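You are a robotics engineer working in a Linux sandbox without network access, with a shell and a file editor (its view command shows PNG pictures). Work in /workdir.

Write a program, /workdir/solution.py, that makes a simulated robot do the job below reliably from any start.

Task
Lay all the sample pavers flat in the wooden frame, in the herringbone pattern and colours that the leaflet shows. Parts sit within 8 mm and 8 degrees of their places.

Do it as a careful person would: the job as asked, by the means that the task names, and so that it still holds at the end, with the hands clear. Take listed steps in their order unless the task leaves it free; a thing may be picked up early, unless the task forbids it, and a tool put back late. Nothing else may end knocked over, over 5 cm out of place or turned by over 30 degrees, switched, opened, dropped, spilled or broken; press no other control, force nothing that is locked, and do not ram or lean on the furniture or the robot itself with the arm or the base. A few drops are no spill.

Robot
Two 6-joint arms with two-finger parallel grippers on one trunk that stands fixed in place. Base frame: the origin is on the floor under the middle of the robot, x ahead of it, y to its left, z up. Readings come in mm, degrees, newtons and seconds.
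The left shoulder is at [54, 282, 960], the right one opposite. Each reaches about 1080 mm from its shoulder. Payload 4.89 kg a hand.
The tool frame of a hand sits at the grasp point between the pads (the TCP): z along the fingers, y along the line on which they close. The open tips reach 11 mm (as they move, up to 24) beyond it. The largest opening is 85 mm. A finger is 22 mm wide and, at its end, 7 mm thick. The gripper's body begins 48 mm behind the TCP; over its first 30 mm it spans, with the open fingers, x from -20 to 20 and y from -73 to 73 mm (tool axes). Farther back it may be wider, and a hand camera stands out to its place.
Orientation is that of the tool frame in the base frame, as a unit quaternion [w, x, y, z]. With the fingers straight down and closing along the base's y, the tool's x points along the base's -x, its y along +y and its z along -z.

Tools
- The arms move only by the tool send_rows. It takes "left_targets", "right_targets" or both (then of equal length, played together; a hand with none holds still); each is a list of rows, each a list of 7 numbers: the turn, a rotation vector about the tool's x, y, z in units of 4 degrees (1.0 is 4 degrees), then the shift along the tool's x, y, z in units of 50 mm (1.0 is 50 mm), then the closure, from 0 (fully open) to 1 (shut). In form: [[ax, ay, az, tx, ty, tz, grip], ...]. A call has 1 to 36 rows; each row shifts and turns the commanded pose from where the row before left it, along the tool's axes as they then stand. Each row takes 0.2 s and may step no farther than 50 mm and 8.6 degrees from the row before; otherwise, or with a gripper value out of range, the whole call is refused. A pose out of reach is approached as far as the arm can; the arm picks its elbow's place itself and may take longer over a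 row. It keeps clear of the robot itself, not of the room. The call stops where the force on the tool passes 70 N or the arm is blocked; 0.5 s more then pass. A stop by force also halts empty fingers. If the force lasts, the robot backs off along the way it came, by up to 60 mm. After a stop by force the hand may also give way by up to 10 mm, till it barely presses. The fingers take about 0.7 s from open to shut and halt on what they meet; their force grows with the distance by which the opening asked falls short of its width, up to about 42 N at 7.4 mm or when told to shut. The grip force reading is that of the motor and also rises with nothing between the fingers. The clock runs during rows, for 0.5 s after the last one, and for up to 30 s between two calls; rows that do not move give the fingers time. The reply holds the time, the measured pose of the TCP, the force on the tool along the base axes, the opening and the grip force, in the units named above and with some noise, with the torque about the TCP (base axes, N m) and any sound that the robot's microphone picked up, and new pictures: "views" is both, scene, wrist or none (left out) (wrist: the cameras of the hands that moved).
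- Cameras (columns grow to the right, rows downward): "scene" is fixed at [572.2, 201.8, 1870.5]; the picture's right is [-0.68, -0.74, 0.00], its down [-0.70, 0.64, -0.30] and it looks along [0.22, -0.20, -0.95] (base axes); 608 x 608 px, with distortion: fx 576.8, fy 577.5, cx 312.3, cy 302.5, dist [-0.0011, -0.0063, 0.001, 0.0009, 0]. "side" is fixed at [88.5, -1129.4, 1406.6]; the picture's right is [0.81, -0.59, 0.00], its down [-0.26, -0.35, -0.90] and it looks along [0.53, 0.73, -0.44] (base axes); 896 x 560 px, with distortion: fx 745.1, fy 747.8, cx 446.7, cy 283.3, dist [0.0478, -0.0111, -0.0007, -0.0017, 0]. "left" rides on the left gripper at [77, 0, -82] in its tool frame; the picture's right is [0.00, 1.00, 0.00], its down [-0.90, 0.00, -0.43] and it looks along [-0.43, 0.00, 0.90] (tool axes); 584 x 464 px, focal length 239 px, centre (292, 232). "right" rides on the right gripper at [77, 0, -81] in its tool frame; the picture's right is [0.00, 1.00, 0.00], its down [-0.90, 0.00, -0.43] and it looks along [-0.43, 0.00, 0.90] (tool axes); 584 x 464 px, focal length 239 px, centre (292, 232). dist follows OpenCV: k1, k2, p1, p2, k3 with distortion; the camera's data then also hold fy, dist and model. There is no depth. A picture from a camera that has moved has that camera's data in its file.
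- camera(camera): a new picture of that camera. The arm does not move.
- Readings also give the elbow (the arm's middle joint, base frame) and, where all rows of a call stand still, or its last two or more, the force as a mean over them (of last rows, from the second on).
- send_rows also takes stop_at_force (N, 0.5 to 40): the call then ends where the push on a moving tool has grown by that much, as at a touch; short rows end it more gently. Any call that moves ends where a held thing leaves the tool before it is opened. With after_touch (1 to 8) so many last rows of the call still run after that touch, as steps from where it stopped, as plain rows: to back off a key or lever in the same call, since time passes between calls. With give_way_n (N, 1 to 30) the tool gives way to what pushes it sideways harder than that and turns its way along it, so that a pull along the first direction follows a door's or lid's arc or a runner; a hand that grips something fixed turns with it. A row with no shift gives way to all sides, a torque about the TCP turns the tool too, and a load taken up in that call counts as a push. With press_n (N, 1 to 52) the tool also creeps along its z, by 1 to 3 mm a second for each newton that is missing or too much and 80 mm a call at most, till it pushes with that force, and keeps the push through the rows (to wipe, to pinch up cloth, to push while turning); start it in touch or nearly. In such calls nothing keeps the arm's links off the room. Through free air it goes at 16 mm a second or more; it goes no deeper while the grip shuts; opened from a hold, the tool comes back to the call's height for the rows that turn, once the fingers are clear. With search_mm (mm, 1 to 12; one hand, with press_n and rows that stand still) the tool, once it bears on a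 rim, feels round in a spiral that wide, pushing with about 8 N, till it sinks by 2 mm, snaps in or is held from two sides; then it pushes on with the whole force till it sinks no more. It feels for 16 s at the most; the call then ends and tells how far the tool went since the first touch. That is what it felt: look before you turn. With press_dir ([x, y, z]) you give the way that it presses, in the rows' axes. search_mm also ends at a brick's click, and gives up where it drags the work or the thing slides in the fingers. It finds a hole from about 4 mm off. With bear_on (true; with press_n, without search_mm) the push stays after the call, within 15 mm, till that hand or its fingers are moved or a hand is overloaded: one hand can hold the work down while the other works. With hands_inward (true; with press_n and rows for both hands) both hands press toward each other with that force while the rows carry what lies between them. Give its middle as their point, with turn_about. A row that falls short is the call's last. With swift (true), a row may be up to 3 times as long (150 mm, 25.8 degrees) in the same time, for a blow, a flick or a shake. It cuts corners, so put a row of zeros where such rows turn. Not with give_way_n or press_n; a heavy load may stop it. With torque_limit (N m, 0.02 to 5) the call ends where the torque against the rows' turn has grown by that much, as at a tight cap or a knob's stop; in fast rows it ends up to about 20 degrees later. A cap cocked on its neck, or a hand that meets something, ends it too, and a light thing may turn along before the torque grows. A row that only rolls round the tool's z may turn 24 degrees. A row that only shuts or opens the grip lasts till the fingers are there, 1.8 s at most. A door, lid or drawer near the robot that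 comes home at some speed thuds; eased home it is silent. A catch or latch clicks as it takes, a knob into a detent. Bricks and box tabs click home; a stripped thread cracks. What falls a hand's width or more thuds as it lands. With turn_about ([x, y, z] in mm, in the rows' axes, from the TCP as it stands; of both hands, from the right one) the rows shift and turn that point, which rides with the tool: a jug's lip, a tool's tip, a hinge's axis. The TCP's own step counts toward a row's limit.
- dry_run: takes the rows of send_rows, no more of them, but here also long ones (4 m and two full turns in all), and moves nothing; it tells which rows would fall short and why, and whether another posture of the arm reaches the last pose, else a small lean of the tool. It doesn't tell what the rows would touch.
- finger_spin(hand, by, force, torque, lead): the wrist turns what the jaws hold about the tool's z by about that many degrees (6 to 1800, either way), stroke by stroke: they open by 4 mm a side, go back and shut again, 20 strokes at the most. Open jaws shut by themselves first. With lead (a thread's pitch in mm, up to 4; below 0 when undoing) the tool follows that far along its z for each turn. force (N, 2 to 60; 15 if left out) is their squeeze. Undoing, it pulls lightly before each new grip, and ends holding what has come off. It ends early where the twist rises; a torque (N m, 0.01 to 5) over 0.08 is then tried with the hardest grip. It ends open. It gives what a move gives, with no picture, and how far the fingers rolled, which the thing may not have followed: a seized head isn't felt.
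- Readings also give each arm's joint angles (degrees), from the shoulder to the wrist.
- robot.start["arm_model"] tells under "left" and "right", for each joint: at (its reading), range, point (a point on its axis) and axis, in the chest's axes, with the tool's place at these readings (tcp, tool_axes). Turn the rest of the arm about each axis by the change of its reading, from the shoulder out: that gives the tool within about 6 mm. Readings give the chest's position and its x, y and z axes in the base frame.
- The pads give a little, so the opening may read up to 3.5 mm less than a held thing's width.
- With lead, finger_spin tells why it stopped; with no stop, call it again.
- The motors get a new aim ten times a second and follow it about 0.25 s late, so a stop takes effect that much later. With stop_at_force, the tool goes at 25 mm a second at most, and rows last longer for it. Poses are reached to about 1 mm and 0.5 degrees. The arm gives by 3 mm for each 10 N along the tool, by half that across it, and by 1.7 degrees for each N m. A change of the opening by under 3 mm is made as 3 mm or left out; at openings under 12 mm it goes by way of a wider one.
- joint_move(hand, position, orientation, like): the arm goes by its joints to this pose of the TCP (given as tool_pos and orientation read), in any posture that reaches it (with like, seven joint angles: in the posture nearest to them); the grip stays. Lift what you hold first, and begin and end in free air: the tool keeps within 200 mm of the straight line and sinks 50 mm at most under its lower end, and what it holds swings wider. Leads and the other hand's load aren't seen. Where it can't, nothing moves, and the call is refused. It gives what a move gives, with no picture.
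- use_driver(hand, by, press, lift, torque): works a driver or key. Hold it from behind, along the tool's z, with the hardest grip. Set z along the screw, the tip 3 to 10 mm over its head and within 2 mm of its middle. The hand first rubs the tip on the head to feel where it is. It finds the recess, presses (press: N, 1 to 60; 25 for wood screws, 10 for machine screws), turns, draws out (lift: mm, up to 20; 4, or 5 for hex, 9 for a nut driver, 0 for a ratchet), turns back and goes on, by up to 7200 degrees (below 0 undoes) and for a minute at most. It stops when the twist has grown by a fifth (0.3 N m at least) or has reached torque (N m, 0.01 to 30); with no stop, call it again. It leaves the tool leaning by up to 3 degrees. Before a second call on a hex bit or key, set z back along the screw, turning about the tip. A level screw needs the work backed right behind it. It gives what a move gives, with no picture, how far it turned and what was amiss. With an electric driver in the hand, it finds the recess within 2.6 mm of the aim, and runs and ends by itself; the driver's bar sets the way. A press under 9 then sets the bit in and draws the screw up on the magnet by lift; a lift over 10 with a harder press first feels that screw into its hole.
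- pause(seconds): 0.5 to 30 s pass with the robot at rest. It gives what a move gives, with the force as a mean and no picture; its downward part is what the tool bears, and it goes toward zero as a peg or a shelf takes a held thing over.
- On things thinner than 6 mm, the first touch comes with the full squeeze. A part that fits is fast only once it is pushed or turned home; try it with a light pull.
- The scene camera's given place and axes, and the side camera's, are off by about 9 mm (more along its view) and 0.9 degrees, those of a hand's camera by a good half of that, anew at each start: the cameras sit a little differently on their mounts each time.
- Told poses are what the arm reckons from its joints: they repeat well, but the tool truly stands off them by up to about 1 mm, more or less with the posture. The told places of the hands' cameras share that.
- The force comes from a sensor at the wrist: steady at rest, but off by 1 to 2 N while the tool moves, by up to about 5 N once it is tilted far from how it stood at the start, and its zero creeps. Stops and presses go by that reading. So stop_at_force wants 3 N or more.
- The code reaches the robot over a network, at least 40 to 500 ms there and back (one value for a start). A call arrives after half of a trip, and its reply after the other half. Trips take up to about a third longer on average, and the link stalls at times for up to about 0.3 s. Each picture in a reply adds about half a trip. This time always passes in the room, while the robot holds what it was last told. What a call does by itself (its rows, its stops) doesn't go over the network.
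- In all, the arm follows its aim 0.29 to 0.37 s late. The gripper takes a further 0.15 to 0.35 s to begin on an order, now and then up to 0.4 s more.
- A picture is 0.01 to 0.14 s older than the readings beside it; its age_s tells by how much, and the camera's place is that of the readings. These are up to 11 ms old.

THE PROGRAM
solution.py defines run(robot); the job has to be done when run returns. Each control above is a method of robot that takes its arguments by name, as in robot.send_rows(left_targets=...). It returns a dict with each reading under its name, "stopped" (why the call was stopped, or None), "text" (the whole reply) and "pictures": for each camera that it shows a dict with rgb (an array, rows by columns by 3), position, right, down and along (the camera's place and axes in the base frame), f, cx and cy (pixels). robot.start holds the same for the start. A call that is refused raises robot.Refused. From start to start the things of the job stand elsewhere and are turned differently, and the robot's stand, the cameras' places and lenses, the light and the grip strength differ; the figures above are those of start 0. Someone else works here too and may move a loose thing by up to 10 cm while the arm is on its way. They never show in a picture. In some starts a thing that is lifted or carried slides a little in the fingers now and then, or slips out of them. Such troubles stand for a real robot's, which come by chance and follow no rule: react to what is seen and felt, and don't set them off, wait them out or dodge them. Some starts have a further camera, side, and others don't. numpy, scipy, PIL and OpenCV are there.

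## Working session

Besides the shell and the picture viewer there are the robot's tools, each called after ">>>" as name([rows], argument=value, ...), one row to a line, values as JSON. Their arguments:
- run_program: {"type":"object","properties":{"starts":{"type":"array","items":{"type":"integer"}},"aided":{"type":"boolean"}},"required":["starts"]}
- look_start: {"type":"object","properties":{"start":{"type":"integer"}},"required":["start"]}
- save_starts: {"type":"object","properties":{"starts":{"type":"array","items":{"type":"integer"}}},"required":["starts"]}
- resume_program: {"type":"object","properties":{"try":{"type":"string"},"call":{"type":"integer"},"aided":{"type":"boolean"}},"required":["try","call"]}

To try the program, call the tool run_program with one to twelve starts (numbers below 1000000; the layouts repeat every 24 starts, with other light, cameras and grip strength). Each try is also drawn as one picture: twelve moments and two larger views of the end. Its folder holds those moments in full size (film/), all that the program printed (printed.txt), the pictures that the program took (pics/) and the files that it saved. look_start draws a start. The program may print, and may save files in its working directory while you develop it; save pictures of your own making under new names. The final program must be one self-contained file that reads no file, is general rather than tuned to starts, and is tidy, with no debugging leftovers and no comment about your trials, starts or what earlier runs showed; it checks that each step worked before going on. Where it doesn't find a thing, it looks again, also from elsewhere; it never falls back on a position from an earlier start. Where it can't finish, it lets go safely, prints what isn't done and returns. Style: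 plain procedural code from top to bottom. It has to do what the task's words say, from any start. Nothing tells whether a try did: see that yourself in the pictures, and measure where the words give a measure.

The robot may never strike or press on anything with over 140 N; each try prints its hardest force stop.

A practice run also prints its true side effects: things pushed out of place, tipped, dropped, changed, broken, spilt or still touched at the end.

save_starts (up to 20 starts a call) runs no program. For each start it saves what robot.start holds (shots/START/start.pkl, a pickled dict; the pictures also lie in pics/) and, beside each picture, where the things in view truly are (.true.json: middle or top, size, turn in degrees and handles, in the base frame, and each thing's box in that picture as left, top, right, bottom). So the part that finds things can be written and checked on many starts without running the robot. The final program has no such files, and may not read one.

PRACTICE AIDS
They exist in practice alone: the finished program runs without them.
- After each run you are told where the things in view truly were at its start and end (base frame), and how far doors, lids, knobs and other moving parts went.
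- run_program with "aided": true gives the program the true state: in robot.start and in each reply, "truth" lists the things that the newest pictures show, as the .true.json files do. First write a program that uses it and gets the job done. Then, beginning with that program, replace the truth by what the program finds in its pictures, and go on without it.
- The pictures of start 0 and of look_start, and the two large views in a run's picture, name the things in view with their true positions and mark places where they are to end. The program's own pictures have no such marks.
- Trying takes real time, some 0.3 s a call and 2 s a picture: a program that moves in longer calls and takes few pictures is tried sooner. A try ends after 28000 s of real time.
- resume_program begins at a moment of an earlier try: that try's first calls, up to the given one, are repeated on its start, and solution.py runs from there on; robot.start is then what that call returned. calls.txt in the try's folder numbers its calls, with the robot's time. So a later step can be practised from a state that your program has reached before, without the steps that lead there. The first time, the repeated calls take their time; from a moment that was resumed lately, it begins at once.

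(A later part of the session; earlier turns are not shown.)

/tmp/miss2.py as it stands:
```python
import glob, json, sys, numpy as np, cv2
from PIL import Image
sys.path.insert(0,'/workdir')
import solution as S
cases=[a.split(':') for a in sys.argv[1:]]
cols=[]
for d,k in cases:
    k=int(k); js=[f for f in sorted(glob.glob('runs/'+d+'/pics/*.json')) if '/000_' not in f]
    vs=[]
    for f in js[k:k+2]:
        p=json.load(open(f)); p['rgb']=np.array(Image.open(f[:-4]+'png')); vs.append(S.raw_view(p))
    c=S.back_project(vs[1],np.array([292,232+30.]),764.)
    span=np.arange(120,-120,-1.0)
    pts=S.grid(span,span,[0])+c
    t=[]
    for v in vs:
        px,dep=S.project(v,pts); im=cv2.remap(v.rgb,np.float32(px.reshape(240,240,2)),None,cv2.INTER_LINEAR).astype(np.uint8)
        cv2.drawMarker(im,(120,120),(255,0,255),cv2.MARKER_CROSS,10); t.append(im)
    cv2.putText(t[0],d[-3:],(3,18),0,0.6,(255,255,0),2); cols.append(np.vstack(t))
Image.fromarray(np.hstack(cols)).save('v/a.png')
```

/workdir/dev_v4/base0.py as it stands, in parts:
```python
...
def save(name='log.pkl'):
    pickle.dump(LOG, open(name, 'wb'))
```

View /workdir/v/a.png

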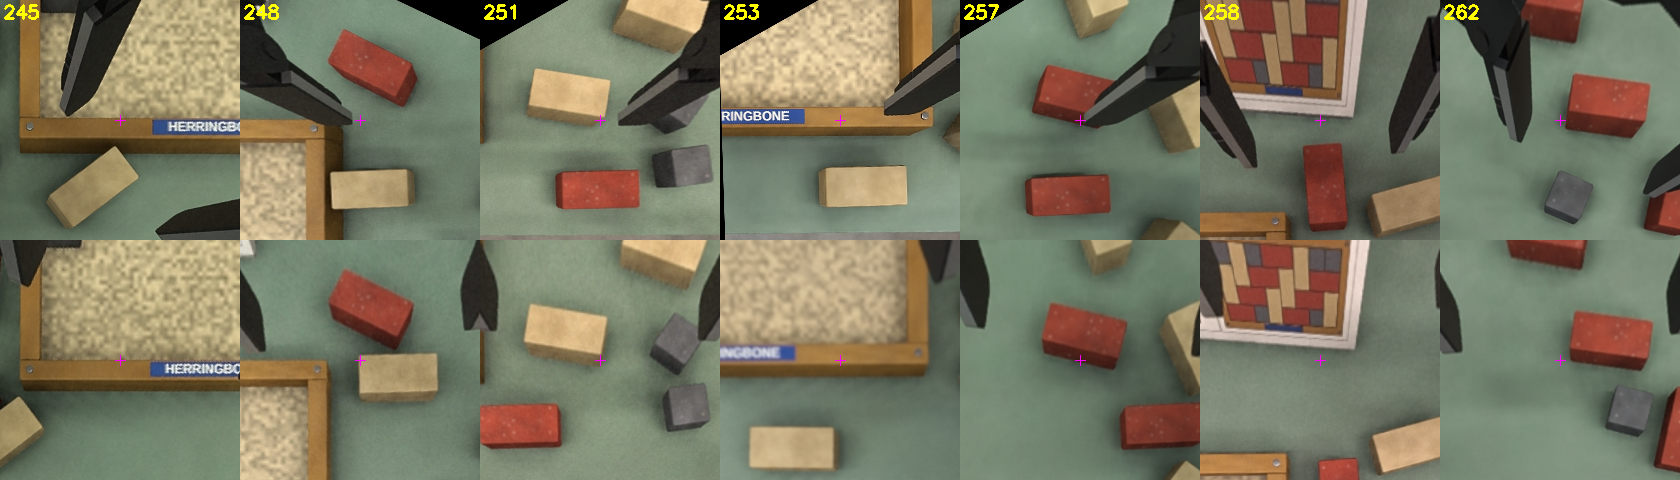

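```bash
cd /workdir; python3 /tmp/miss2.py 018_start263:14 && python3 -c "
from PIL import Image
im=Image.open('v/a.png'); im.resize((im.width*2,im.height*2)).save('v/a.png')"; cat runs/017_*/printed.txt runs/018_*/printed.txt | sort | uniq -c; grep -l slipped runs/01[78]_*/printed.txt | wc -l; echo last10; cat runs/018_start{254,255,256,257,258,259,260,261,262,263}/printed.txt | sort | uniq -c; cmp runs/018_start263/solution.py solution.py && echo same; grep -nE "report|truth|open\(|imwrite|pickle" solution.py
```

```text
     24 All pavers are laid.
     17 Setback: a paver slipped out of the fingers
      1 Setback: the fingers met something on the way to a paver
      7 Setback: the fingers missed a paver
10
last10
     10 All pavers are laid.
     10 Setback: a paver slipped out of the fingers
      1 Setback: the fingers met something on the way to a paver
      3 Setback: the fingers missed a paver
same
```

View /workdir/v/a.png

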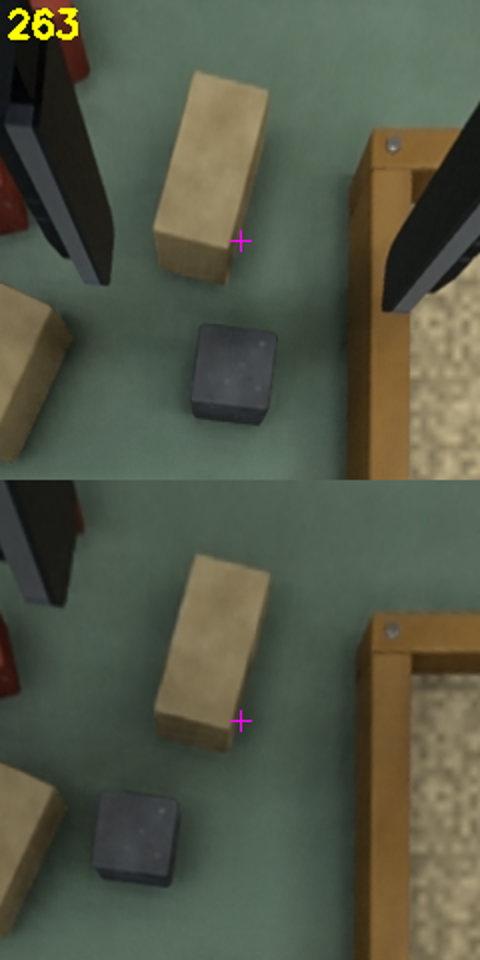

